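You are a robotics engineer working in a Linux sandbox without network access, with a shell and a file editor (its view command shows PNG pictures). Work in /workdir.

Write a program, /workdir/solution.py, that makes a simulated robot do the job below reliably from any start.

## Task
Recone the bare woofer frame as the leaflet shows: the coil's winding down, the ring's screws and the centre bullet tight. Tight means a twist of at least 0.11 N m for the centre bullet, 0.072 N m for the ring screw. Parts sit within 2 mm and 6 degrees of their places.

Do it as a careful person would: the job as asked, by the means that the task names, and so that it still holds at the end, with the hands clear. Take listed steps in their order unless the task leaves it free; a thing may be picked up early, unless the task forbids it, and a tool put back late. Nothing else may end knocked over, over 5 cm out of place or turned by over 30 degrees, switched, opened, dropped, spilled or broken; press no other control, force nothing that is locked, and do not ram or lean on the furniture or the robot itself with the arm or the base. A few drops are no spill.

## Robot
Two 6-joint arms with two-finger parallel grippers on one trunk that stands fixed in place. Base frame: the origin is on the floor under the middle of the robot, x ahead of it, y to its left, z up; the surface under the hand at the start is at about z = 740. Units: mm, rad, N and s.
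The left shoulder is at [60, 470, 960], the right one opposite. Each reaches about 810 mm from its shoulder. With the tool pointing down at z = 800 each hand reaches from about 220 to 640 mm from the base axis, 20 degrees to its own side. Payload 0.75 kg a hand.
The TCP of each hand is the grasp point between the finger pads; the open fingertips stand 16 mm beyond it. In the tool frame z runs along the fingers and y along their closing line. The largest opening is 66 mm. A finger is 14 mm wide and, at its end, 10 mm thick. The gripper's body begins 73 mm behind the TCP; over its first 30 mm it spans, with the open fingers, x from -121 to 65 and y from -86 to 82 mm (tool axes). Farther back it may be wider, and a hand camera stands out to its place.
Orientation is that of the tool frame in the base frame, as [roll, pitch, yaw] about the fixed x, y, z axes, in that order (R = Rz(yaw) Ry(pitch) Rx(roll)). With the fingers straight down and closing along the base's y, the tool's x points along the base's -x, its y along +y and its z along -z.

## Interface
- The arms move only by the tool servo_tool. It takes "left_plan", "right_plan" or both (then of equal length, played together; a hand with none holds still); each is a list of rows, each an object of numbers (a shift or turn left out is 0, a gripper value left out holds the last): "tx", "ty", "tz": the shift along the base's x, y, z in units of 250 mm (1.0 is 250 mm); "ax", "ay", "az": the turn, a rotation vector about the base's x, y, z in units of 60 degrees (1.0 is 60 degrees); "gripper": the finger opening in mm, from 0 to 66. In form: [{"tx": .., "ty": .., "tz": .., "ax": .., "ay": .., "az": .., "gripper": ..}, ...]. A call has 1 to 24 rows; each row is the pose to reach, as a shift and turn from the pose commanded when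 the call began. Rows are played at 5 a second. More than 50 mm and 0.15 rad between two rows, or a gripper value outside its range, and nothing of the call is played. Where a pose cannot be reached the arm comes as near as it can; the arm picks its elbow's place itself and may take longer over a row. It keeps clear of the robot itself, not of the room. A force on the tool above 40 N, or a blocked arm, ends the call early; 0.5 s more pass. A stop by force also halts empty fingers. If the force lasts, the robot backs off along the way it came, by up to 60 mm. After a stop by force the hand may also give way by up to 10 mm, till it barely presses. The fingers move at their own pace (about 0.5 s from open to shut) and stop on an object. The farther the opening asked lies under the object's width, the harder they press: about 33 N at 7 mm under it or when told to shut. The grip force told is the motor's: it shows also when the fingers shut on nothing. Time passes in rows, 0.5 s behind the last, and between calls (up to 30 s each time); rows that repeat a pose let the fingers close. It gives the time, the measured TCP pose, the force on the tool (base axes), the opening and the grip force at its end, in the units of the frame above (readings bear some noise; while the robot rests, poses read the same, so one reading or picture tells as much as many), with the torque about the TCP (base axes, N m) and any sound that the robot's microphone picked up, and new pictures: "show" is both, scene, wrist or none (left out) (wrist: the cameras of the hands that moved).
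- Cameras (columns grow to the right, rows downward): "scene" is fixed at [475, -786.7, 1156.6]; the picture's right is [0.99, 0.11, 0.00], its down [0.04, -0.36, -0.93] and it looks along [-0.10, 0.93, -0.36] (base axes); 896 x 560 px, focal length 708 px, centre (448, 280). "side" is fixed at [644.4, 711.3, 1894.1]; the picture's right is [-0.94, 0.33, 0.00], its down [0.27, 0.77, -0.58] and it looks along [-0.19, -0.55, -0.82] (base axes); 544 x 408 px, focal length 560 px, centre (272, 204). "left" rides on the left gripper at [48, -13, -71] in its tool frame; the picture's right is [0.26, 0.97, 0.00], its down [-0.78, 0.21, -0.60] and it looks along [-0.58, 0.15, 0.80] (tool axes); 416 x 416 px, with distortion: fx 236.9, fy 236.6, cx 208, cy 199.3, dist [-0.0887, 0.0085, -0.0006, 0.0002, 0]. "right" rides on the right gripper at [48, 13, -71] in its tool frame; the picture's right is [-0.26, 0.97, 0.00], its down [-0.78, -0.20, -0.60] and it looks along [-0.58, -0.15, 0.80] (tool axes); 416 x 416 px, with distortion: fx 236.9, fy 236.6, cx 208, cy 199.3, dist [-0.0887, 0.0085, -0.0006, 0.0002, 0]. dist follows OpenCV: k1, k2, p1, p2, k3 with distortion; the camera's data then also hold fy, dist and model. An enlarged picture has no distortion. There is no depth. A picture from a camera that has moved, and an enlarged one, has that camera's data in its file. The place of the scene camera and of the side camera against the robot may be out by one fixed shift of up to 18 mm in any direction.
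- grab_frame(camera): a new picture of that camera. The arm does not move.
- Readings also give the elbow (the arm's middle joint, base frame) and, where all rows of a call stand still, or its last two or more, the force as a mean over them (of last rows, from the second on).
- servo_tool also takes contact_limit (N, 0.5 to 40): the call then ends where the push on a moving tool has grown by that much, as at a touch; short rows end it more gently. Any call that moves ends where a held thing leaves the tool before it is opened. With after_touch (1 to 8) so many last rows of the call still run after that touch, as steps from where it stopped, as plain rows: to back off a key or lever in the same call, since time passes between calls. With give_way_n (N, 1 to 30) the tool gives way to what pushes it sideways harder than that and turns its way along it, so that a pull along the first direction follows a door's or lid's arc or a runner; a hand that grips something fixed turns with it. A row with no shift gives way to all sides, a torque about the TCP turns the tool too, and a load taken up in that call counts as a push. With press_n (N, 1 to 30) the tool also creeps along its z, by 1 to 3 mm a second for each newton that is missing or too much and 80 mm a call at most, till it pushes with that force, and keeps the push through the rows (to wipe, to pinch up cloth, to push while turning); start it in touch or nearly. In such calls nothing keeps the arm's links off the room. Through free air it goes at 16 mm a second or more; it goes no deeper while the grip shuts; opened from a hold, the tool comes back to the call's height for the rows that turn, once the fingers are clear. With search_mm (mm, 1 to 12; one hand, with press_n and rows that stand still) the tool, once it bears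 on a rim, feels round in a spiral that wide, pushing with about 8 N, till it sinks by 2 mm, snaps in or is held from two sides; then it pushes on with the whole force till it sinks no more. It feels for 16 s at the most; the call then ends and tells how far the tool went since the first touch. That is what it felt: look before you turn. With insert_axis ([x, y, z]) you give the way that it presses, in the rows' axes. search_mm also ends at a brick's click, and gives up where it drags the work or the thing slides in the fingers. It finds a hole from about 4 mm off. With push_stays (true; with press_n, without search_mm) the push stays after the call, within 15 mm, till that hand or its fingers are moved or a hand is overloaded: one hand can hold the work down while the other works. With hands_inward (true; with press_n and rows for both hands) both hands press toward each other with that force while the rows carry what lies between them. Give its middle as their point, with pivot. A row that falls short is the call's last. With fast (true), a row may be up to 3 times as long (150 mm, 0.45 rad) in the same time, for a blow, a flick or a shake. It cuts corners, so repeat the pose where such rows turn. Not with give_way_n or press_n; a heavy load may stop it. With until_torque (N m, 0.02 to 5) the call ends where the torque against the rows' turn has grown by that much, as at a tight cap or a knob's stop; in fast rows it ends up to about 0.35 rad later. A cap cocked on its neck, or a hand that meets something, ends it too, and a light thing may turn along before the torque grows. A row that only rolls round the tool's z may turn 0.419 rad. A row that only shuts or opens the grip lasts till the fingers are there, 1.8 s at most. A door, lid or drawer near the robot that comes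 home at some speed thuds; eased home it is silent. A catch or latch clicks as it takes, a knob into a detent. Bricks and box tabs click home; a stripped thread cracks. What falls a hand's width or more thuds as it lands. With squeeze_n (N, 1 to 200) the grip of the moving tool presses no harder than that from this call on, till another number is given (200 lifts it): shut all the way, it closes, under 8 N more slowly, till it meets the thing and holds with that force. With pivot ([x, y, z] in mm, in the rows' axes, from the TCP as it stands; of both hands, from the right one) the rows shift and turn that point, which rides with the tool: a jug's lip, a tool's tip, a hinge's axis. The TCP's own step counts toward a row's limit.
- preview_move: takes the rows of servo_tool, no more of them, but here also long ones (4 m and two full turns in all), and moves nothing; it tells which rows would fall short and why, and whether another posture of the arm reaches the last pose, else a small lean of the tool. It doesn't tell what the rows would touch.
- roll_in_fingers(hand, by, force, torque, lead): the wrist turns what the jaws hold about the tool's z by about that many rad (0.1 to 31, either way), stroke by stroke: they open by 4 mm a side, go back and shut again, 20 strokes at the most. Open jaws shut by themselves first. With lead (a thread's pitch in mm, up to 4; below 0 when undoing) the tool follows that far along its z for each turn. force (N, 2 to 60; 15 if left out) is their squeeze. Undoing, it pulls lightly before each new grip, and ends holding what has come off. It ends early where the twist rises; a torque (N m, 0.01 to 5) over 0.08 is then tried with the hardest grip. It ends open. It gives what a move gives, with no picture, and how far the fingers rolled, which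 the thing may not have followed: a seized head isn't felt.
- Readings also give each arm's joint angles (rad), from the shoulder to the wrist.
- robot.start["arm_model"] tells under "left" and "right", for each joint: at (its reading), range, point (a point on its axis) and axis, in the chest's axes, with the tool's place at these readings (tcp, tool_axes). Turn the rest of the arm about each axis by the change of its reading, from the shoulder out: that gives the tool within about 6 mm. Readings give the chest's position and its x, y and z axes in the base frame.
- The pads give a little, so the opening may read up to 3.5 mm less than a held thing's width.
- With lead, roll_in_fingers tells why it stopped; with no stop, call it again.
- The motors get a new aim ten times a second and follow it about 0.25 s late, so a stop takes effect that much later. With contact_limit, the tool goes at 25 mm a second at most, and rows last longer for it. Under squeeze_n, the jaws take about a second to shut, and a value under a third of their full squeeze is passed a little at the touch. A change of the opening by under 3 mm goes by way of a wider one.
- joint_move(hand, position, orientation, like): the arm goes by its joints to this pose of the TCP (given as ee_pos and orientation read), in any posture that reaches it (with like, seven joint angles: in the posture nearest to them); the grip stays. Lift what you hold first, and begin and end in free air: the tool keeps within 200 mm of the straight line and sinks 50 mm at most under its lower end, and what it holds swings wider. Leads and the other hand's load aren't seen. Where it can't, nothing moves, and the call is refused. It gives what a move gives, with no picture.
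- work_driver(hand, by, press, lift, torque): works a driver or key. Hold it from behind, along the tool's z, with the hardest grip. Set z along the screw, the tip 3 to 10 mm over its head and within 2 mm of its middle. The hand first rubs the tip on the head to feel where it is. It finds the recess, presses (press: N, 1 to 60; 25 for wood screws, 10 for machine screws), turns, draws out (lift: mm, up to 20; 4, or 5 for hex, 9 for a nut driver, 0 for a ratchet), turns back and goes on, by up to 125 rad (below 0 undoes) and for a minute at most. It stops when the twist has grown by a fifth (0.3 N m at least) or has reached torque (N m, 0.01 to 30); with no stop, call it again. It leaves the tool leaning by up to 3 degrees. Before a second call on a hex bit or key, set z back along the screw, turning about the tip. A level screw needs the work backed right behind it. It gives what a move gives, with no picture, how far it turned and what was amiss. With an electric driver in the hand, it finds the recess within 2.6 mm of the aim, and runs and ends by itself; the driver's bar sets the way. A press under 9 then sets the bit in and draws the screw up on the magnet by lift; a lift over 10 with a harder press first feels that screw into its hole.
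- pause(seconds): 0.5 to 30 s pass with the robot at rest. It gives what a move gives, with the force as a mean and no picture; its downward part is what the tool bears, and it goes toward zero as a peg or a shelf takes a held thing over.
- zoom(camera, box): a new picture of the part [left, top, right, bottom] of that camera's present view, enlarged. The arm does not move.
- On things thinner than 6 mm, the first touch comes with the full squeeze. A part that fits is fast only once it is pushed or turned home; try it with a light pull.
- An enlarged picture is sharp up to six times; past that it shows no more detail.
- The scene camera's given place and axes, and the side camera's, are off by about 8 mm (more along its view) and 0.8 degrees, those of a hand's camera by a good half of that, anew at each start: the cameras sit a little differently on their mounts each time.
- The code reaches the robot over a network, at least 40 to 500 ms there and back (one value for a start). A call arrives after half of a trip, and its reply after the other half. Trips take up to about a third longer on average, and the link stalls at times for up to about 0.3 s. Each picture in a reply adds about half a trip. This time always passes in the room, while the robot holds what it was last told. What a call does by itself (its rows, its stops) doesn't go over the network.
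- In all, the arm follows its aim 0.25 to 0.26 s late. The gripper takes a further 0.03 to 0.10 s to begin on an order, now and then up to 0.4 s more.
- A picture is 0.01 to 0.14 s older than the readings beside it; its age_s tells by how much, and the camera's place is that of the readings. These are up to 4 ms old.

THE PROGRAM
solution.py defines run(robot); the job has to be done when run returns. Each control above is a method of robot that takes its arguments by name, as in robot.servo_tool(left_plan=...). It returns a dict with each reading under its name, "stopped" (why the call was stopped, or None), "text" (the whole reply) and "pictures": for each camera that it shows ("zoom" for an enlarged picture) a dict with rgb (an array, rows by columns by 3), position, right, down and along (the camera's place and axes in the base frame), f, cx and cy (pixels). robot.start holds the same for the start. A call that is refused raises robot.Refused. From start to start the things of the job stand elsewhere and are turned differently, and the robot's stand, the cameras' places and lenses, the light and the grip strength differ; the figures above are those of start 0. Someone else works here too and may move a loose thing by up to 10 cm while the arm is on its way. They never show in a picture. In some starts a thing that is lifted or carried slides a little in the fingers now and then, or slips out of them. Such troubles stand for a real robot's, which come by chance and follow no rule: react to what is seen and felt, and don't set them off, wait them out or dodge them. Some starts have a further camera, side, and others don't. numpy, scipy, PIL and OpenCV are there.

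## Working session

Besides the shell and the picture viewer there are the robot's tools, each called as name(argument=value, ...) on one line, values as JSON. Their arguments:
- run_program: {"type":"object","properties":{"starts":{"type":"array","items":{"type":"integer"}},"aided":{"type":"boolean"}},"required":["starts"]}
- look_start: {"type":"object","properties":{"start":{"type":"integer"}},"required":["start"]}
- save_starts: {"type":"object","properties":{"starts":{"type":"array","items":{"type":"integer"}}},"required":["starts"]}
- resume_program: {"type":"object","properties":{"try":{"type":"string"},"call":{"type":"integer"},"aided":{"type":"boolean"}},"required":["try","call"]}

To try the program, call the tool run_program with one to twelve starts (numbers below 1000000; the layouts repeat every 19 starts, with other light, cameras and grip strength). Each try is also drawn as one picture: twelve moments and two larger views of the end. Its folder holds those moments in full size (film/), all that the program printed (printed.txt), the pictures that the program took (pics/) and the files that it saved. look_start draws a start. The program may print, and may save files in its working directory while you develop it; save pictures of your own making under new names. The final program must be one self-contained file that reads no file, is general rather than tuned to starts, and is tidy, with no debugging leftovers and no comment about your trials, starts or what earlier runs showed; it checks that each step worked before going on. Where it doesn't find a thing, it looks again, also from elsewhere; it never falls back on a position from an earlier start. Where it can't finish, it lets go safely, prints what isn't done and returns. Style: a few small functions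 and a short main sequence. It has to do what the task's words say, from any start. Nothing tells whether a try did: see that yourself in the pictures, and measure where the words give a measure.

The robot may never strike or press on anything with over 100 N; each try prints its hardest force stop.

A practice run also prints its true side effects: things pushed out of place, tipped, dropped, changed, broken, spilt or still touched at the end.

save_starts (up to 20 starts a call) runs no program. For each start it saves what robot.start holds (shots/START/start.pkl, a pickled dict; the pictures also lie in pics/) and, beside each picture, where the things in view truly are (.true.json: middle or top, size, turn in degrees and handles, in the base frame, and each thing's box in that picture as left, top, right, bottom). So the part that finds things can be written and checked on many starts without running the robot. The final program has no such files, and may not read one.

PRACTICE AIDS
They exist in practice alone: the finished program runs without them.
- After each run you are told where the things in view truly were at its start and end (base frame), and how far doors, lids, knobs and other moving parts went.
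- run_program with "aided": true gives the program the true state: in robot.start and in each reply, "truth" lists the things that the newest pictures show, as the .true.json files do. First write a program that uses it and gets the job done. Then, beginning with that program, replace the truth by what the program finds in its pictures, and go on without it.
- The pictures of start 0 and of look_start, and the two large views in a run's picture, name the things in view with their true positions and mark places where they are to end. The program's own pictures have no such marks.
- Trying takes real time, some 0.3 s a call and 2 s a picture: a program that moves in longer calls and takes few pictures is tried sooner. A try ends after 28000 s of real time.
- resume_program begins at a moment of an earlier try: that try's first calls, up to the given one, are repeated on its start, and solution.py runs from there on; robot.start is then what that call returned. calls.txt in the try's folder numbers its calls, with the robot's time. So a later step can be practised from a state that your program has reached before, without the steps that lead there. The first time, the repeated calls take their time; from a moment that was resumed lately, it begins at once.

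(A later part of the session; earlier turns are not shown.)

```bash
cd /workdir; cat src/d_vision.py src/e_finding.py src/f_planning.py
```

```text
# ---------------------------------------------------------------- seeing

FINGER = np.array([[-2.3, 0, 16.3], [8.8, 0, 16.3], [8.8, 2, 16.3], [-25, 5, -60], [-25, 60, -60], [20, 7.5, -42], [20, 30, -42]])


def finger_points(opening, side):
    return (FINGER + [0, opening / 2, 0]) * [1, side, 1]


def lens_pixel(arm, point):
    """Where a point shows in the hand camera's own, distorted picture, and how far ahead of it the point lies."""
    seen = placed(inv(arm.tool() @ arm.eye()), point)
    flat = seen[:2] / seen[2]
    square, (k1, k2) = flat @ flat, arm.lens["dist"][:2]
    return flat * (1 + k1 * square + k2 * square ** 2) * arm.lens["f"] + [arm.lens["cx"], arm.lens["cy"]], seen[2]


class View:
    """An enlarged picture from a hand camera, in log colours, with the fingers blanked out."""

    def __init__(self, arm, box):
        picture = arm.robot.zoom(camera=arm.name, box=[float(edge) for edge in box])["pictures"]["zoom"]
        self.arm, self.f, self.middle = arm, picture["f"], np.array([picture["cx"], picture["cy"]]) - 0.5
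        self.q = backward(shifted(camera_pose(picture) @ inv(arm.mount), -arm.shoulder))
        self.rgb = picture["rgb"]
        self.colours = np.log(cv2.GaussianBlur(picture["rgb"].astype(np.float32), (0, 0), 0.7) + 10)
        green = self.colours[(abs(self.colours @ GREENER - 0.2) < 0.14) & (self.colours @ BLUER > -0.2)]
        self.bench = np.median(green, axis=0) if len(green) else np.full(3, np.nan)
        for side in (-1, 1):
            self.blank(placed(arm.tool(self.q), finger_points(arm.opening, side)))

    def blank(self, points):
        cv2.fillConvexPoly(self.colours, cv2.convexHull(self.pixels(points).round().astype(np.int32)), (np.nan,) * 3)

    def camera(self, error=None):
        return self.arm.tool(self.q, error) @ self.arm.eye(error)

    def pixels(self, points, camera=None):
        seen = placed(inv(self.camera() if camera is None else camera), points)
        return seen[..., :2] / np.maximum(seen[..., 2:], 1) * self.f + self.middle

    def shows(self, part):
        pixels = self.pixels(part.hull())
        return (pixels.max(axis=0) > 0).all() and (pixels.min(axis=0) < len(self.rgb)).all()

    def sample(self, pixels):
        x, y = pixels.astype(np.float32).transpose(2, 0, 1)
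        return cv2.remap(self.colours, x, y, cv2.INTER_LINEAR, borderValue=(np.nan,) * 3)


def look(arm, point, radius):
    """A view of a ball of this radius round a point, from where the hand is."""
    size = len(arm.lens["rgb"])
    pixel, depth = lens_pixel(arm, point)
    half = np.clip(radius * arm.lens["f"] / depth, size / 12, size / 2)
    pixel = np.clip(pixel, half, size - half)
    return View(arm, np.r_[pixel - half, pixel + half])


def eyed(arm, part, margin=6):
    return look(arm, part.middle(), np.hypot(part.shape.radius, part.shape.height / 2) + margin)


def agreed(rises, normals):
    """Where, on its line across the outline, each edge lies at the one shift of the picture that suits most of them."""
    middle = (rises.shape[1] - 1) / 2
    shifts = np.mgrid[-middle:middle:41j, -middle:middle:41j].reshape(2, -1)
    places = np.rint(middle + normals @ shifts[:, norm(shifts, axis=0) <= middle]).astype(int)
    votes = np.take_along_axis(np.minimum(rises, 0.3), places, axis=1).sum(axis=0)
    return places[:, votes.argmax()]


class Edges:
    """The edges found in a view within reach (mm) of a part's outline, expected at a pose. On steel, any change of colour counts."""

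    def __init__(self, view, part, at, reach):
        self.view, self.camera = view, view.camera()
        camera = inv(at) @ self.camera
        points, normals, colours = part.shape.outline(camera[:3, 3], part.sunk)
        normals = (normals @ camera[:3, :3])[:, :2]
        normals /= norm(normals, axis=1, keepdims=True)
        self.pixel = max(np.median(placed(inv(camera), points)[:, 2]), 20) / view.f
        self.blur = max(1.0, 0.15 / self.pixel)
        count = int(max(reach / self.pixel / self.blur, 1.5) * 2) + 2
        steps = np.arange(-count, count + 1) * self.blur / 2
        expected = view.pixels(placed(at, points))
        shades = np.exp(view.sample(expected[:, None] + steps[:, None] * normals[:, None]))
        shades /= np.nansum(shades, axis=1, keepdims=True) / np.maximum(np.isfinite(shades).sum(axis=1, keepdims=True), 1)
        visible = np.isfinite(shades[:, count - 3:count + 4]).all(axis=(1, 2))
        changes = np.nan_to_num(shades[:, 3:] + shades[:, 2:-1] - shades[:, 1:-2] - shades[:, :-3])
        rises = likely = np.einsum("nsc,nc->ns", changes, colours)
        if part.shape.mark[0] is STEEL:
            rises = 3 * norm(changes, axis=2)
            likely = rises * (abs(np.arange(rises.shape[1]) - agreed(rises, normals)[:, None]) < 4)
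        best = 1 + likely[:, 1:-1].argmax(axis=1)
        before, peak, after = (rises[np.arange(len(best)), best + i] for i in (-1, 0, 1))
        offsets = steps[best] + self.blur * (0.75 + (before - after) / np.minimum(before - 2 * peak + after, -1e-6) / 4)
        good = visible & (peak > 0.12) & (peak >= before) & (peak >= after)
        self.points, self.normals, self.visible = points[good], normals[good], visible.sum()
        self.found = (expected + offsets[:, None] * normals)[good]

    def misses(self, at, error=None):
        pixels = self.view.pixels(placed(at, self.points), self.camera if error is None else self.view.camera(error))
        return np.sum((pixels - self.found) * self.normals, axis=1) / self.blur


def tamed(misses, scale):
    """Residuals in which strays count for little."""
    return np.sign(misses) * np.sqrt(np.log1p((misses / scale) ** 2))


def refit(part, views, spread, reaches=(4, 2, 1, 0.5), least=0.4):
    """Moves a part, free by spread in its own axes, to suit the views; returns the share of its outline found, or 0."""
    spread, free = np.diag(spread) if np.ndim(spread) == 1 else spread, np.zeros(len(spread))

    def at(free):
        return part.at @ nudged(np.eye(4), free @ spread)

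    def misses(free):
        tried = at(free)
        return np.concatenate([free] + [tamed(e.misses(tried), max(0.5, reach / e.pixel / e.blur / 4)) for e in edges])

    views = [view for view in views if view.shows(part)]
    for reach in reaches:
        edges = [Edges(view, part, at(free), reach) for view in views]
        free = least_squares(misses, free, max_nfev=8, ftol=1e-3).x
    share = sum(np.sum(abs(e.misses(at(free))) < max(1, 0.3 / e.pixel / e.blur)) for e in edges) / max(sum(e.visible for e in edges), 30)
    if share < least:
        return 0.0
    part.at = at(free)
    return share


# ---------------------------------------------------------------- finding

CELL = 1.5
PLAN = np.stack(np.meshgrid(np.arange(200, 700, CELL), np.arange(-560, 500, CELL), [0.0], indexing="ij"), -1)[:, :, 0]


def known_mean(layers):
    count = np.isfinite(layers).sum(axis=0)
    return np.where(count, np.nansum(layers, axis=0) / np.maximum(count, 1), np.nan)


def tone_plan(views, tone, height):
    """How well a plan of the bench, drawn at this height over it, shows a tone in the mean of the views."""
    plans = []
    for view in views:
        tones = (view.colours - view.bench) @ np.array([GREENER, BLUER, BRIGHTER]).T
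        likeness = np.exp(-np.sum(((tones - tone[0]) / tone[1]) ** 2, axis=2)).astype(np.float32)
        axes = np.array([[0, CELL, 0], [CELL, 0, 0], PLAN[0, 0] + (BENCH + height) * UP - view.camera()[:3, 3]]).T
        lens = np.array([[view.f, 0, view.middle[0]], [0, view.f, view.middle[1]], [0, 0, 1]])
        plans.append(cv2.warpPerspective(likeness, lens @ view.camera()[:3, :3].T @ axes, PLAN.shape[1::-1],
                                         flags=cv2.INTER_LINEAR | cv2.WARP_INVERSE_MAP, borderValue=np.nan))
    return known_mean(plans)


def ring_mean(plan, inner, outer):
    """The mean of a plan on a ring round each point, where enough of it is seen."""
    line = np.arange(-int(outer / CELL), int(outer / CELL) + 1) * CELL
    radii = np.hypot(line[:, None], line[None])
    kernel = ((radii >= inner) & (radii <= outer)).astype(np.float32)
    seen, total = (cv2.filter2D(layer.astype(np.float32), -1, kernel, borderType=cv2.BORDER_CONSTANT)
                   for layer in (np.isfinite(plan), np.nan_to_num(plan)))
    return np.where(seen > 0.35 * kernel.sum(), total / np.maximum(seen, 1), np.nan)


def spots(views, shape, height):
    """Places on the bare bench where the shape's mark shows at this height, the likeliest first."""
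    tone, _, inner, outer = shape.mark
    plan = tone_plan(views, tone, height)
    score = ring_mean(plan, inner, outer) - 1.5 * np.nan_to_num(ring_mean(plan, outer + 4, outer + 10))
    score = np.nan_to_num(score) * (ring_mean(tone_plan(views, BARE, height), outer + 4, outer + 25) > 0.25)
    while score.max() > (0.17 if tone is STEEL else 0.08):
        spot = PLAN.reshape(-1, 3)[score.argmax()]
        yield spot
        score[norm(PLAN - spot, axis=2) < outer + 10] = 0


def hole_angle(part, views):
    """How far the part's holes are turned from where its pose has them."""
    count, z, colour = part.shape.holes
    angles = np.radians(np.arange(360))
    points = placed(part.at, (HOLE_CIRCLE + np.arange(-4, 5))[:, None, None] * level(angles) + z * UP)
    shades = np.vstack([view.sample(view.pixels(points)) @ colour for view in views])
    folded = np.nan_to_num(known_mean((shades - np.nanmedian(shades)).reshape(-1, 360 // count)))
    return wrapped(angles[np.argmax(sum(np.roll(folded, shift) for shift in range(-3, 4)))], 2 * np.pi / count)


def settle(part, views, loose=0.0):
    """Fits a part that is only roughly placed; loose frees its height and tilt. Returns the share of its outline found."""
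    leans = part.shape.leans + loose
    spread = [4, 4, 30 * leans, leans, leans, 0]
    refit(part, views, spread, (10, 6, 4, 2), least=0.1)
    if part.shape.holes:
        part.at, spread[5] = part.at @ pose(rotation=about_z(hole_angle(part, views))), 0.03
    return refit(part, views, spread, (3, 2, 1, 0.5))


def find(shape, views, count=1, yaw=0.0, loose=0.0):
    """Up to count parts of this shape. Those of steel are too faint to fit from afar."""
    parts = []
    for spot, _ in zip(spots(views, shape, shape.stands + shape.mark[1]), range(count + 3)):
        part = Part(shape, pose(spot + (BENCH + shape.stands) * UP, about_z(yaw)))
        if len(parts) < count and (shape.mark[0] is STEEL or settle(part, views, loose)):
            parts.append(part)
    return parts


def find_drivers(views):
    """The screwdrivers and the wooden block they stand in, as upright cylinders."""
    wood = np.nan_to_num(tone_plan(views, WOOD, 58))
    score = cv2.blur(wood, (131, 53)) - cv2.blur(wood, (161, 83))
    row, column = np.unravel_index(score.argmax(), score.shape)
    if score.max() < 0.1:
        return []
    across = np.pad(wood[row:row + 50, max(column - 60, 0):column + 60].mean(axis=1), (0, 3))
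    x, y, _ = PLAN[row, column] + [CELL * np.argmax(across[:-3] - across[3:]) - 42, 0, 0]
    return [(x, y + 44, 32, 967), (x, y - 43, 20, 938)] + [(x, y + along, 38, 798) for along in np.linspace(-70, 70, 5)]


def find_leaflet(views):
    """The foot of the leaning leaflet, as x over y."""
    paper = cv2.blur(np.nan_to_num(tone_plan(views, PAPER, 0)), (25, 5)) * (PLAN[..., 0] > 570) > 0.45
    foot = np.where(paper.any(axis=0), PLAN[paper.argmax(axis=0), 0, 0], 900.0)
    return PLAN[0, :, 1], cv2.erode(foot[None], np.ones((1, 33), np.uint8))[0]


# ---------------------------------------------------------------- keeping clear

def box_points(low, high, spacing=20):
    """Points on the faces of a box."""
    axes = [np.linspace(a, b, int((b - a) / spacing) + 2) for a, b in zip(low, high)]
    points = np.stack(np.meshgrid(*axes), -1).reshape(-1, 3)
    return points[((points == low) | (points == high)).any(axis=1)]


HAND_BODY = np.vstack([box_points(*box) for box in (
    ((-47, -86, -108), (37, 86, -73)), ((35, -28, -95), (65, 28, -66)),
    ((-132, -30, -165), (-40, 30, -95)), ((-35, -30, -225), (30, 30, -108)))])
FINGER_BODY = np.vstack([np.linspace([x0, y0, 16], [x1, y1, -52], 9) for x0, x1 in ((-2, -30), (9, 40)) for y0, y1 in ((0, 0), (5, 28))])


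def hand_points(arm, tool, opening):
    """Points on the fingers, the hand, what it holds and the forearm's underside."""
    q, finger = arm.joints(tool), FINGER_BODY + [0, opening / 2, 0]
    elbow = arm.shoulder + about_z(q[0]) @ (UPPER_ARM * about_y(q[1] + UPPER_ARM_BEND)[:, 2])
    forearm = np.linspace(placed(tool, [0, 0, -HAND]), elbow, 12)[:, None] + 25 * np.vstack([level(q[0] + np.array([-1.57, 1.57])), -UP])
    load = [arm.load.hull()] if arm.load else []
    return np.vstack([placed(tool, np.vstack([finger, finger * [1, -1, 1], HAND_BODY, *load])), forearm.reshape(-1, 3)])


class Room:
    """The arms and what stands before them: the woofer, loose parts, fixtures as upright cylinders and the leaflet."""

    def __init__(self, robot):
        self.arms = [Arm(robot, "left"), Arm(robot, "right")]
        self.woofer, self.parts = None, []
        self.wanted = [COIL, SPIDER, CONE, RING, SCREW, SCREW, SCREW, SCREW, BULLET]
        self.fixtures, self.leaflet = [(0, 0, 2000, TALLEST)], ([0], [900])

    def other(self, arm):
        return self.arms[arm is self.arms[0]]

    def posts(self, skip=()):
        return np.array(self.fixtures + [part.post() for part in self.parts + [self.woofer] if part and part not in skip])

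    def crowding(self, points, posts, margin=20.0):
        """0 where the points keep the margin from the posts, the robot's stand and the leaflet; 1 or more where they touch."""
        (x, y, z), posts = points.T, posts.T[:, :, None]
        gaps = np.vstack([np.maximum(np.hypot(x - posts[0], y - posts[1]) - posts[2], z - posts[3]),
                          np.maximum(x - 225, z - 850),
                          np.maximum(0.87 * (np.interp(y, *self.leaflet) + 0.55 * (z - BENCH) - x), z - 1010)])
        return np.sum(np.maximum(1 - gaps.min(axis=1) / margin, 0) ** 3)


def hidden(arm, room, tool, target, posts):
    """0 where the hand's camera has a free sight of a point from this pose; 1 or more where something stands between."""
    beside = posts[norm(posts[:, :2] - target[:2], axis=1) > posts[:, 2]]
    return room.crowding(np.linspace(target, (tool @ arm.eye())[:3, 3], 16)[3:], beside, 10)


def lifted(arm, tool, height):
    """The pose raised to this height, and drawn toward the shoulder as far as the reach needs."""
    tool = shifted(tool, max(0, height - tool[2, 3]) * UP)
    wrist = placed(tool, [0, 0, -HAND]) - arm.shoulder
    return shifted(tool, -level(heading(wrist)) * max(0, norm(wrist[:2]) - np.sqrt((REACH - 18) ** 2 - wrist[2] ** 2)))


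def route(arm, room, goal):
    """The legs that lead up, across and down to a pose, no higher than is needed to keep clear."""
    routes, start, posts = [], arm.tool(), room.posts()
    for height in (830, 870, 910, 960, 1010, 1060, 1110):
        first, second = lifted(arm, start, height), lifted(arm, goal, height)
        legs = [arm.line(first), arm.arc(second, first), arm.line(goal, start=second)]
        crowding = [room.crowding(hand_points(arm, arm.tool(q), arm.opening), posts, 35) for leg in legs for q in leg]
        routes.append((max(crowding) + height / 5000, legs))
        if max(crowding) <= max(crowding[0], crowding[-1]):
            break
    return min(routes, key=lambda option: option[0])[1]


def go(arm, room, goal):
    for _ in range(3):
        if all(abs(leg[-1] - arm.q).max() < 0.02 or arm.follow(leg) for leg in route(arm, room, goal)):
            return
    raise Trouble(f"the {arm.name} arm was stopped on its way: {arm.reply['stopped']}")


def aimed(arm, target, rotation, distance):
    """The tool pose of this rotation whose camera sees target at this distance, just past the fingertips."""
    eye = arm.eye()
    sight = eye[:3, 3] + distance * (eye[:3, 2] + 0.1 * eye[:3, 1])
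    return pose(target - rotation @ sight, rotation)


def rest(arm, room):
    """Takes an arm out of the way, to where its camera watches the middle of the bench."""
    if not arm.resting:
        go(arm, room, aimed(arm, np.array([370, 0, RIM]), hand_down(-1.44 * arm.side, 0.28), 577))
        arm.grip(66)
        arm.resting = True


def travel(arm, room, goal):
    rest(room.other(arm), room)
    arm.resting = False
    go(arm, room, goal)


# ---------------------------------------------------------------- choosing grips

def standoff(tool):
    """Where the hand waits and looks before it goes in."""
    return shifted(tool @ pose([0, 0, -50]), 15 * UP)


def easiest(arm, room, part, grip, posts):
    """Of the part's like poses, the one that suits a grip best, with its cost: 1 or more where the hand touches something."""
    best = np.inf, part.at
    for cost, at in sorted(((arm.awkwardness(at @ grip), at) for at in part.like_poses()), key=lambda option: option[0]):
        tool = at @ grip
        if cost < best[0] and arm.span(standoff(tool)) < REACH:
            passing = [tool] + [lifted(arm, standoff(tool), height) for height in (0, 900, 960, 1020)]
            cost += room.crowding(np.vstack([hand_points(arm, there, part.shape.width + 14) for there in passing]), posts)
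            cost += 0.3 * min(hidden(arm, room, standoff(tool), part.middle(), posts), 1)
            best = min(best, (cost, at), key=lambda option: option[0])
    return best


def grips(shape):
    """Tool poses in the part's frame that hold it, each with its tilt."""
    for tilt in np.radians([0, 8, 16, 24, 32, 40, 50, 60, -15, -30]):
        for side in (-1, 1) if shape is RING else (0,):
            rotation = hand_down(0, tilt)
            spot = np.array([0, side * 66.7, shape.grip_height + 2.5 * abs(np.sin(tilt))])
            yield tilt, pose(rotation=about_z(np.pi / 8)) @ pose(spot - rotation @ TIP, rotation)


def plan(room, parts, places):
    """Pairs the parts with the places. Of the easiest pair, returns the arm, the part, the grip and the place's number."""
    shape, ways = parts[0].shape, [(arm, *grip) for arm in room.arms for grip in grips(parts[0].shape)]
    picks = [[easiest(arm, room, part, grip, room.posts([part])) for arm, _, grip in ways] for part in parts]
    posts = room.posts(parts + [room.woofer])
    sets = [[easiest(arm, room, Part(shape, room.woofer.at @ place), grip, posts)[0] for arm, _, grip in ways] for place in places]
    costs = np.array([[cost for cost, _ in row] for row in picks])[:, None] + sets + [(1.2 if shape is RING else 0.4) * abs(tilt) for _, tilt, _ in ways]
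    pairs = zip(*linear_sum_assignment(np.minimum(costs.min(axis=2), 10)))
    row, column = min(pairs, key=lambda pair: costs[pair].min())
    way = costs[row, column].argmin()
    if costs[row, column, way] > 2:
        raise Trouble(f"no arm can take the {shape.name} to its place")
    parts[row].at = picks[row][way][1]
    return ways[way][0], parts[row], ways[way][2], column
```

```bash
cd /workdir; cat src/g_calibrate.py src/h_survey.py src/i_handling.py src/z_main.py
```

```text
# ---------------------------------------------------------------- calibration

def viewpoints(arm, room, target, distances):
    """Clear poses from which the hand's camera sees a point."""
    options, posts = [], room.posts()
    for _ in range(4000):
        yaw, lean = heading(target - arm.shoulder) + CHANCE.uniform(-2.6, 2.6), CHANCE.uniform(-0.65, 0.65, 2)
        tool = aimed(arm, target, turn([*lean, 0]) @ hand_down(yaw), CHANCE.uniform(*distances))
        if (tool @ arm.eye())[2, 2] < -0.62 and tool[0, 3] > 200 and tool[2, 3] > BENCH + 55 and arm.awkwardness(tool) < 0.3:
            options += [tool] * bool(room.crowding(hand_points(arm, tool, 66), posts, 25) + hidden(arm, room, tool, target, posts) == 0)
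        if len(options) > 120:
            break
    return options


def unlike(options, count, traits):
    """So many of the options, chosen to differ as much as they can in their traits, and sorted by the last of these."""
    traits, chosen = np.array([traits(option) for option in options]), [0][:len(options)]
    while len(chosen) < min(count, len(options)):
        chosen.append(np.argmax(norm(traits[:, None] - traits[chosen], axis=2).min(axis=1)))
    return [options[i] for i in sorted(chosen, key=lambda i: traits[i, -1])]


def adjust(room, scales):
    """Sets the arms' errors so that all their sightings show one level frame, and puts the woofer there."""
    def unpack(free):
        return free[:-3].reshape(2, -1) * ERROR_SPREAD, nudged(room.woofer.at, np.r_[free[-3:-1] * 30, 0, 0, 0, free[-1] * 0.2])

    def misses(free, scale):
        errors, at = unpack(free)
        return np.concatenate([free] + [tamed(edges.misses(at, error), scale)
                                        for arm, error in zip(room.arms, errors) for edges in arm.sightings])

    free = np.r_[np.ravel([arm.error / ERROR_SPREAD for arm in room.arms]), 0, 0, 0]
    for scale in scales:
        free = least_squares(misses, free, args=(scale,), max_nfev=4).x
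    errors, room.woofer.at = unpack(free)
    for arm, error in zip(room.arms, errors):
        arm.error = error


def sight(arm, room):
    """Adds a sighting of the bare frame from where the hand is."""
    frame, known = Part(FRAME, room.woofer.at), len(arm.sightings) > 1
    view = look(arm, placed(frame.at, 60 * UP), 95 if known else 150)
    if not known or settle(frame, [view], 0.05) < 0.7:
        frame, = find(FRAME, [view], yaw=heading(frame.at[:3, 0]), loose=0.1) or [frame]
    if refit(frame, [view], [1, 1, 2, 0.02, 0.02, 0.02], (1, 0.5), least=0.6):
        arm.sightings.append(Edges(view, frame, frame.at, 0.5))
        if norm(gap(frame.at, room.woofer.at)[:2]) > 4:
            adjust(room, (20, 2))


def calibrate(room, count, distances):
    """Shows the frame to each hand's camera from many postures and from its rest, and fits the arms' errors to that."""
    for arm in room.arms:
        options = viewpoints(arm, room, placed(room.woofer.at, 65 * UP), distances)
        for tool in unlike(options, count, lambda tool: arm.joints(tool) * [2, 2, 2, 1, 1.5, 1]):
            travel(arm, room, tool)
            sight(arm, room)
        rest(arm, room)
        sight(arm, room)
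    adjust(room, (20, 2, 0.7))
    for arm in room.arms:
        agreeing = [np.median(abs(edges.misses(room.woofer.at, arm.error))) < 1 for edges in arm.sightings]
        if sum(agreeing) < max(5, 0.75 * len(agreeing)):
            raise Trouble(f"the {arm.name} camera's views of the frame do not agree")


# ---------------------------------------------------------------- surveying

def overview(room, x, y, box):
    """A view straight down from high over this spot, by the nearer hand."""
    arm = room.arms[y < 0]
    camera = pose([x, y, 1150], about_y(-0.08) @ [[0, -1, 0], [-1, 0, 0], [0, 0, -1]])
    travel(arm, room, camera @ inv(arm.eye()))
    return View(arm, box)


def find_frame(room):
    for y in (85, -85, 260, -260):
        for frame in find(FRAME, [overview(room, 280, y, (30, 0, 386, 356))], loose=0.1):
            return Part(FRAME, pose([*frame.at[:2, 3], BENCH], about_z(heading(frame.at[:3, 0]))))
    raise Trouble("the woofer frame is not to be seen")


def survey(room):
    """Finds the fixtures and the parts still wanted, from more places if some do not show at first."""
    room.parts, views = [], []
    for x, shift in ((280, 0), (360, 60), (320, -60)):
        views += [overview(room, x, y + shift, (92, 0, 324, 232)) for y in (-85, -220, -360, 350, 220, 85)]
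        room.fixtures, room.leaflet = find_drivers(views), find_leaflet(views)
        for shape in (CONE, SPIDER, COIL, RING, BULLET, SCREW):
            for view in views:
                for part in [room.woofer] + [part for part in room.parts if part.shape is not RING]:
                    view.blank(part.hull())
            missing = room.wanted.count(shape) - sum(part.shape is shape for part in room.parts)
            room.parts += find(shape, views, missing) if missing else []
        if len(room.parts) == len(room.wanted):
            break


def prepare(room):
    """Calibrates the arms from high up, where nothing is in the way, then surveys the bench and calibrates low down."""
    for arm in room.arms:
        arm.sightings = []
    room.fixtures, room.woofer = [(0, 0, 2000, TALLEST)], find_frame(room)
    calibrate(room, 6, (250, 420))
    survey(room)
    calibrate(room, 5, (125, 210))


def watch_woofer(arm, room):
    """Follows the woofer: with the resting hand's camera if it has moved far, and finely with the working hand's."""
    woofer, watcher = room.woofer, room.other(arm)
    seen = Part(woofer.shape, woofer.at)
    views = [eyed(watcher, woofer, 20), eyed(arm, woofer)]
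    for view in views * bool(arm.load):
        view.blank(placed(arm.tool(), arm.load.hull()))
    if settle(seen, views[:1]) < 0.5:
        seen, = find(woofer.shape, [eyed(watcher, woofer, 120)], yaw=heading(woofer.at[:3, 0])) or [woofer]
    if norm(gap(woofer.at, seen.at)[:2]) > 1.5:
        woofer.at = seen.at
    refit(woofer, views, [2, 2, 0, 0, 0, 0.02], (1.5, 1, 0.5))


# ---------------------------------------------------------------- handling

HOPS = [(0, 0), (1.3, 0), (-1.3, 0), (0, 1.3), (0, -1.3), (1.7, 1.7), (-1.7, -1.7), (1.7, -1.7), (-1.7, 1.7)]


def gauge_grip(arm, *others):
    """Measures how the held part sits in the fingers. With another arm's camera helping, a long slide shows too."""
    shape = arm.load.shape
    near, far = (Part(shape, arm.tool() @ arm.load.at) for _ in range(2))
    views = [eyed(viewer, near, 12 if others else 6) for viewer in (arm, *others)]
    spread = {RING: [2, 0.6, 1.5, 0.03, 0.06, 0.03], SCREW: [1, 0.6, 0, 0.02, 0.06, 0]}.get(shape, [2, 0.6, 1.5, 0.01, 0.06, 0])
    spread = np.diag(spread) @ np.kron(np.eye(2), arm.load.at[:3, :3])
    share = refit(near, views, spread, (2, 1, 0.5) if shape is SCREW else (4, 2, 1, 0.5))
    slid = others and share < 0.6 and refit(far, views, 3 * spread, (14, 9, 6, 4, 2, 1, 0.5)) > share + 0.1
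    arm.load.at = inv(arm.tool()) @ (far if slid else near).at


def pick(arm, room, part, grip):
    shape = part.shape
    spread = np.array([3, 3, 12 * shape.leans, shape.leans / 5, shape.leans / 5, 0.03 * bool(shape.holes)])
    arm.grip(shape.width + 14)
    travel(arm, room, standoff(part.at @ grip))
    views = [eyed(arm, part, 10)]
    if not refit(part, views, spread, (6, 4, 2, 1, 0.5)):
        raise Trouble(f"the {shape.name} is not where it was")
    arm.move(shifted(part.at @ grip, 16 * UP), pace=15)
    if not refit(part, [eyed(arm, part)], spread / 2, least=0.3):
        raise Trouble(f"the {shape.name} is no longer under the hand")
    arm.glide(part.at @ grip, 1.2)
    arm.grip(0, squeeze_n=20)
    arm.grip(0, squeeze_n=200 if shape is RING else 20)
    if abs(arm.opening - shape.width + 1) > 3:
        raise Trouble(f"the fingers missed the {shape.name}")
    room.parts.remove(part)
    held = inv(arm.tool()) @ part.at
    arm.load = Part(shape, shifted(held, [0, -placed(held @ grip, TIP)[1], 0]))
    arm.move(shifted(arm.tool(), 30 * UP), pace=10)
    gauge_grip(arm)


def lower(arm, goal):
    """Lowers the hand toward a pose, and a little past it, till something bears it; returns how high over the pose it is."""
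    heights = [gap(goal, arm.tool())[2]]
    friction = 2900 / norm(placed(goal, [0, 0, -HAND])[:2] - arm.shoulder[:2])
    while heights[-1] > -3 and len(heights) < 30:
        arm.correct(goal, 2.5, gain=0.3)
        heights.append(gap(goal, arm.tool())[2])
        if len(heights) > 2 and heights[-3] - heights[-1] < 1.5 and arm.force[2] > friction + 3:
            break
    return heights[-1]


def insert(arm, room, place):
    """Sets the held part on its seat in the woofer, feeling round for the way in if it catches."""
    shape, woofer = arm.load.shape, room.woofer
    place = inv(woofer.at) @ easiest(arm, room, Part(shape, woofer.at @ place), inv(arm.load.at), room.posts([woofer]))[1]

    def over(height, hop=(0, 0)):
        return shifted(woofer.at @ place, [*hop, height - shape.seat]) @ inv(arm.load.at)

    for hop in HOPS:
        travel(arm, room, lifted(arm, over(100), 0))
        watch_woofer(arm, room)
        gauge_grip(arm, *[room.other(arm)] * (shape is not SCREW))
        arm.follow(arm.line(lifted(arm, over(100), 0)) + arm.line(over(shape.entry + 14, hop), 15, lifted(arm, over(100), 0)))
        gauge_grip(arm)
        arm.glide(over(shape.entry + 2, hop), 0.4)
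        if lower(arm, over(shape.seat, hop)) < 2.5:
            return
        arm.move(shifted(arm.tool(), (shape.entry - shape.seat + 6) * UP), pace=10)
    raise Trouble(f"the {shape.name} does not go down to its seat")


def let_go(arm):
    arm.load = None
    arm.relax()
    arm.grip(min(arm.opening + 12, 66))
    arm.move(standoff(arm.tool()), pace=12)


def put_back(arm, room, part):
    """Sets the held part down where it was picked up."""
    travel(arm, room, shifted(part.at, 25 * UP) @ inv(arm.load.at))
    lower(arm, part.at @ inv(arm.load.at))
    room.parts.append(part)


def check_seated(arm, room, shape, place):
    """Looks whether a part that was let go sits in its place."""
    if shape is RING:
        room.woofer.shape = RINGED_FRAME
    refit(room.woofer, [eyed(arm, room.woofer)], [2, 2, 0, 0, 0, 0.02])
    part = Part(shape, room.woofer.at @ place, shape.sunk)
    seen = refit(part, [eyed(viewer, part) for viewer in room.arms], [2, 2, 3, 0.04, 0.04, 0.02 * (shape is RING)], least=0.3)
    miss = gap(room.woofer.at @ place, part.at)
    if not seen or norm(miss[:2]) > 2 or abs(miss[2]) > 2 or norm(miss[3:]) > 6 * DEGREE:
        raise Trouble(f"the {shape.name} does not sit in its place")


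def fit_part(room, shape, places):
    """Brings a part of this shape to one of the places in the woofer, and returns which."""
    parts = [part for part in room.parts if part.shape is shape]
    if not parts:
        raise Trouble(f"the {shape.name} is not to be seen")
    arm, part, grip, which = plan(room, parts, places)
    try:
        pick(arm, room, part, grip)
        insert(arm, room, places[which])
    except Trouble:
        if arm.load:
            put_back(arm, room, part)
        raise
    finally:
        let_go(arm)
    check_seated(arm, room, shape, places[which])
    room.wanted.remove(shape)
    return which


# ---------------------------------------------------------------- tightening

ROLLS = np.arange(-2.7, 2.71, 0.3)


def stances(room, shape, place):
    """Ways to turn a part: their cost, the arm, the tool's pose in the woofer at the start of a stroke, and the stroke's angle."""
    spot, posts = np.r_[place[:2, 3], shape.turn_height], room.posts([room.woofer])
    for arm in room.arms:
        for tilt in np.radians([0, 3, 6, 9, 12, 16]):
            rotation = hand_down(heading(placed(room.woofer.at, spot) - arm.shoulder), tilt)
            tool = pose(placed(room.woofer.at, spot) - rotation @ [0, 0, 16 + 6 * tilt], rotation)
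            if arm.awkwardness(tool) < np.inf:
                rolled = [tool @ pose(rotation=about_z(angle)) for angle in ROLLS]
                clear = [room.crowding(hand_points(arm, there, shape.width + 10), posts) < 0.2 for there in rolled]
                for first, last in combinations(range(len(ROLLS)), 2):
                    sweep, aside = ROLLS[last] - ROLLS[first], abs(ROLLS[last] + ROLLS[first])
                    if sweep < 3.7 and all(clear[first:last + 1]):
                        yield arm.awkwardness(tool) + 3 * tilt + 1 / sweep + aside / 100, arm, inv(room.woofer.at) @ rolled[first], sweep


def roll(arm, angle, opening, **options):
    """Opens or shuts the fingers and turns the hand about them; returns how far it turned."""
    count, start = int(abs(angle) / 0.4) + 1, arm.q[5]
    steps = [np.r_[0, 0, 0, arm.command[:3, 2] * angle * i / count] for i in range(count + 1)]
    arm.play(steps[:1] + steps, gripper=opening, **options)
    return arm.q[5] - start


def take_stance(room, shape, place):
    """Brings the open fingers down round a threaded part; returns the arm and the angle of its strokes."""
    _, arm, tool, sweep = min(stances(room, shape, place), key=lambda option: option[0], default=[None] * 4)
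    if not arm:
        raise Trouble(f"no arm can turn the {shape.name}")
    arm.grip(shape.width + 10)
    travel(arm, room, lifted(arm, shifted(room.woofer.at @ tool, 45 * UP), 0))
    watch_woofer(arm, room)
    arm.move(shifted(room.woofer.at @ tool, (shape.seat + shape.height - shape.turn_height + 8) * UP), pace=15)
    arm.order(forward(arm.q), arm.angles)
    arm.glide(room.woofer.at @ tool, 0.7)
    return arm, sweep


def take_hold(arm, shape, squeeze=200):
    arm.grip(0, squeeze_n=squeeze)
    if abs(arm.opening - shape.width + 1) > 3:
        raise Trouble(f"the fingers missed the {shape.name}")


def cinch(arm, shape, sweep):
    """A stop on torque turns back a little. This turns on till the wrist bears well over the twist, or the fingers slide."""
    take_hold(arm, shape)
    for _ in range(6):
        roll(arm, min(shape.cinch, sweep / 6), 0)
        if arm.twist > 0.22:
            break


def run_down(arm, shape, sweep):
    """Turns a part down its thread, stroke by stroke, till it holds against its twist twice running."""
    start, angle, stops = (arm.command, arm.angles), arm.q[5], 0
    for _ in range(int(70 / sweep)):
        take_hold(arm, shape)
        turned = roll(arm, angle + sweep - arm.q[5], 0, until_torque=shape.torque)
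        stops = stops + 1 if arm.reply["stopped"] else 0
        if stops:
            arm.grip(shape.width + 10)
            arm.order(*start)
            cinch(arm, shape, sweep)
        if stops > 1 and turned < 0.9:
            return
        roll(arm, angle - arm.q[5], shape.width + 10)
    raise Trouble(f"the {shape.name} does not get tight")


def tighten(room, shape, place):
    arm, sweep = take_stance(room, shape, place)
    try:
        run_down(arm, shape, sweep)
    finally:
        let_go(arm)
    check_seated(arm, room, shape, shifted(place, (shape.home - shape.seat) * UP))


# ---------------------------------------------------------------- the job

def persist(room, step, *arguments):
    """Tries a step a few times, looking over the bench afresh after each trouble."""
    for _ in range(3):
        try:
            return step(room, *arguments)
        except Trouble as trouble:
            print(f"Trying again: {trouble}.")
            if step is not prepare:
                survey(room)
    return step(room, *arguments)


def mount(room, shape, spots=((0, 0, 0),)):
    places = [pose(spot + shape.seat * UP) for spot in spots]
    while places:
        place = places.pop(persist(room, fit_part, shape, places))
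        if shape.torque:
            persist(room, tighten, shape, place)


def run(robot):
    room, left = Room(robot), [COIL, SPIDER, CONE, RING, SCREW, BULLET]
    try:
        persist(room, prepare)
        while left:
            mount(room, left[0], INSERTS if left[0] is SCREW else np.zeros((1, 3)))
            left.pop(0)
    except (Trouble, robot.Refused) as trouble:
        print(f"Stopped: {trouble}. Not done: {', '.join(shape.name for shape in left)}.")
    for arm in room.arms:
        rest(arm, room)
```

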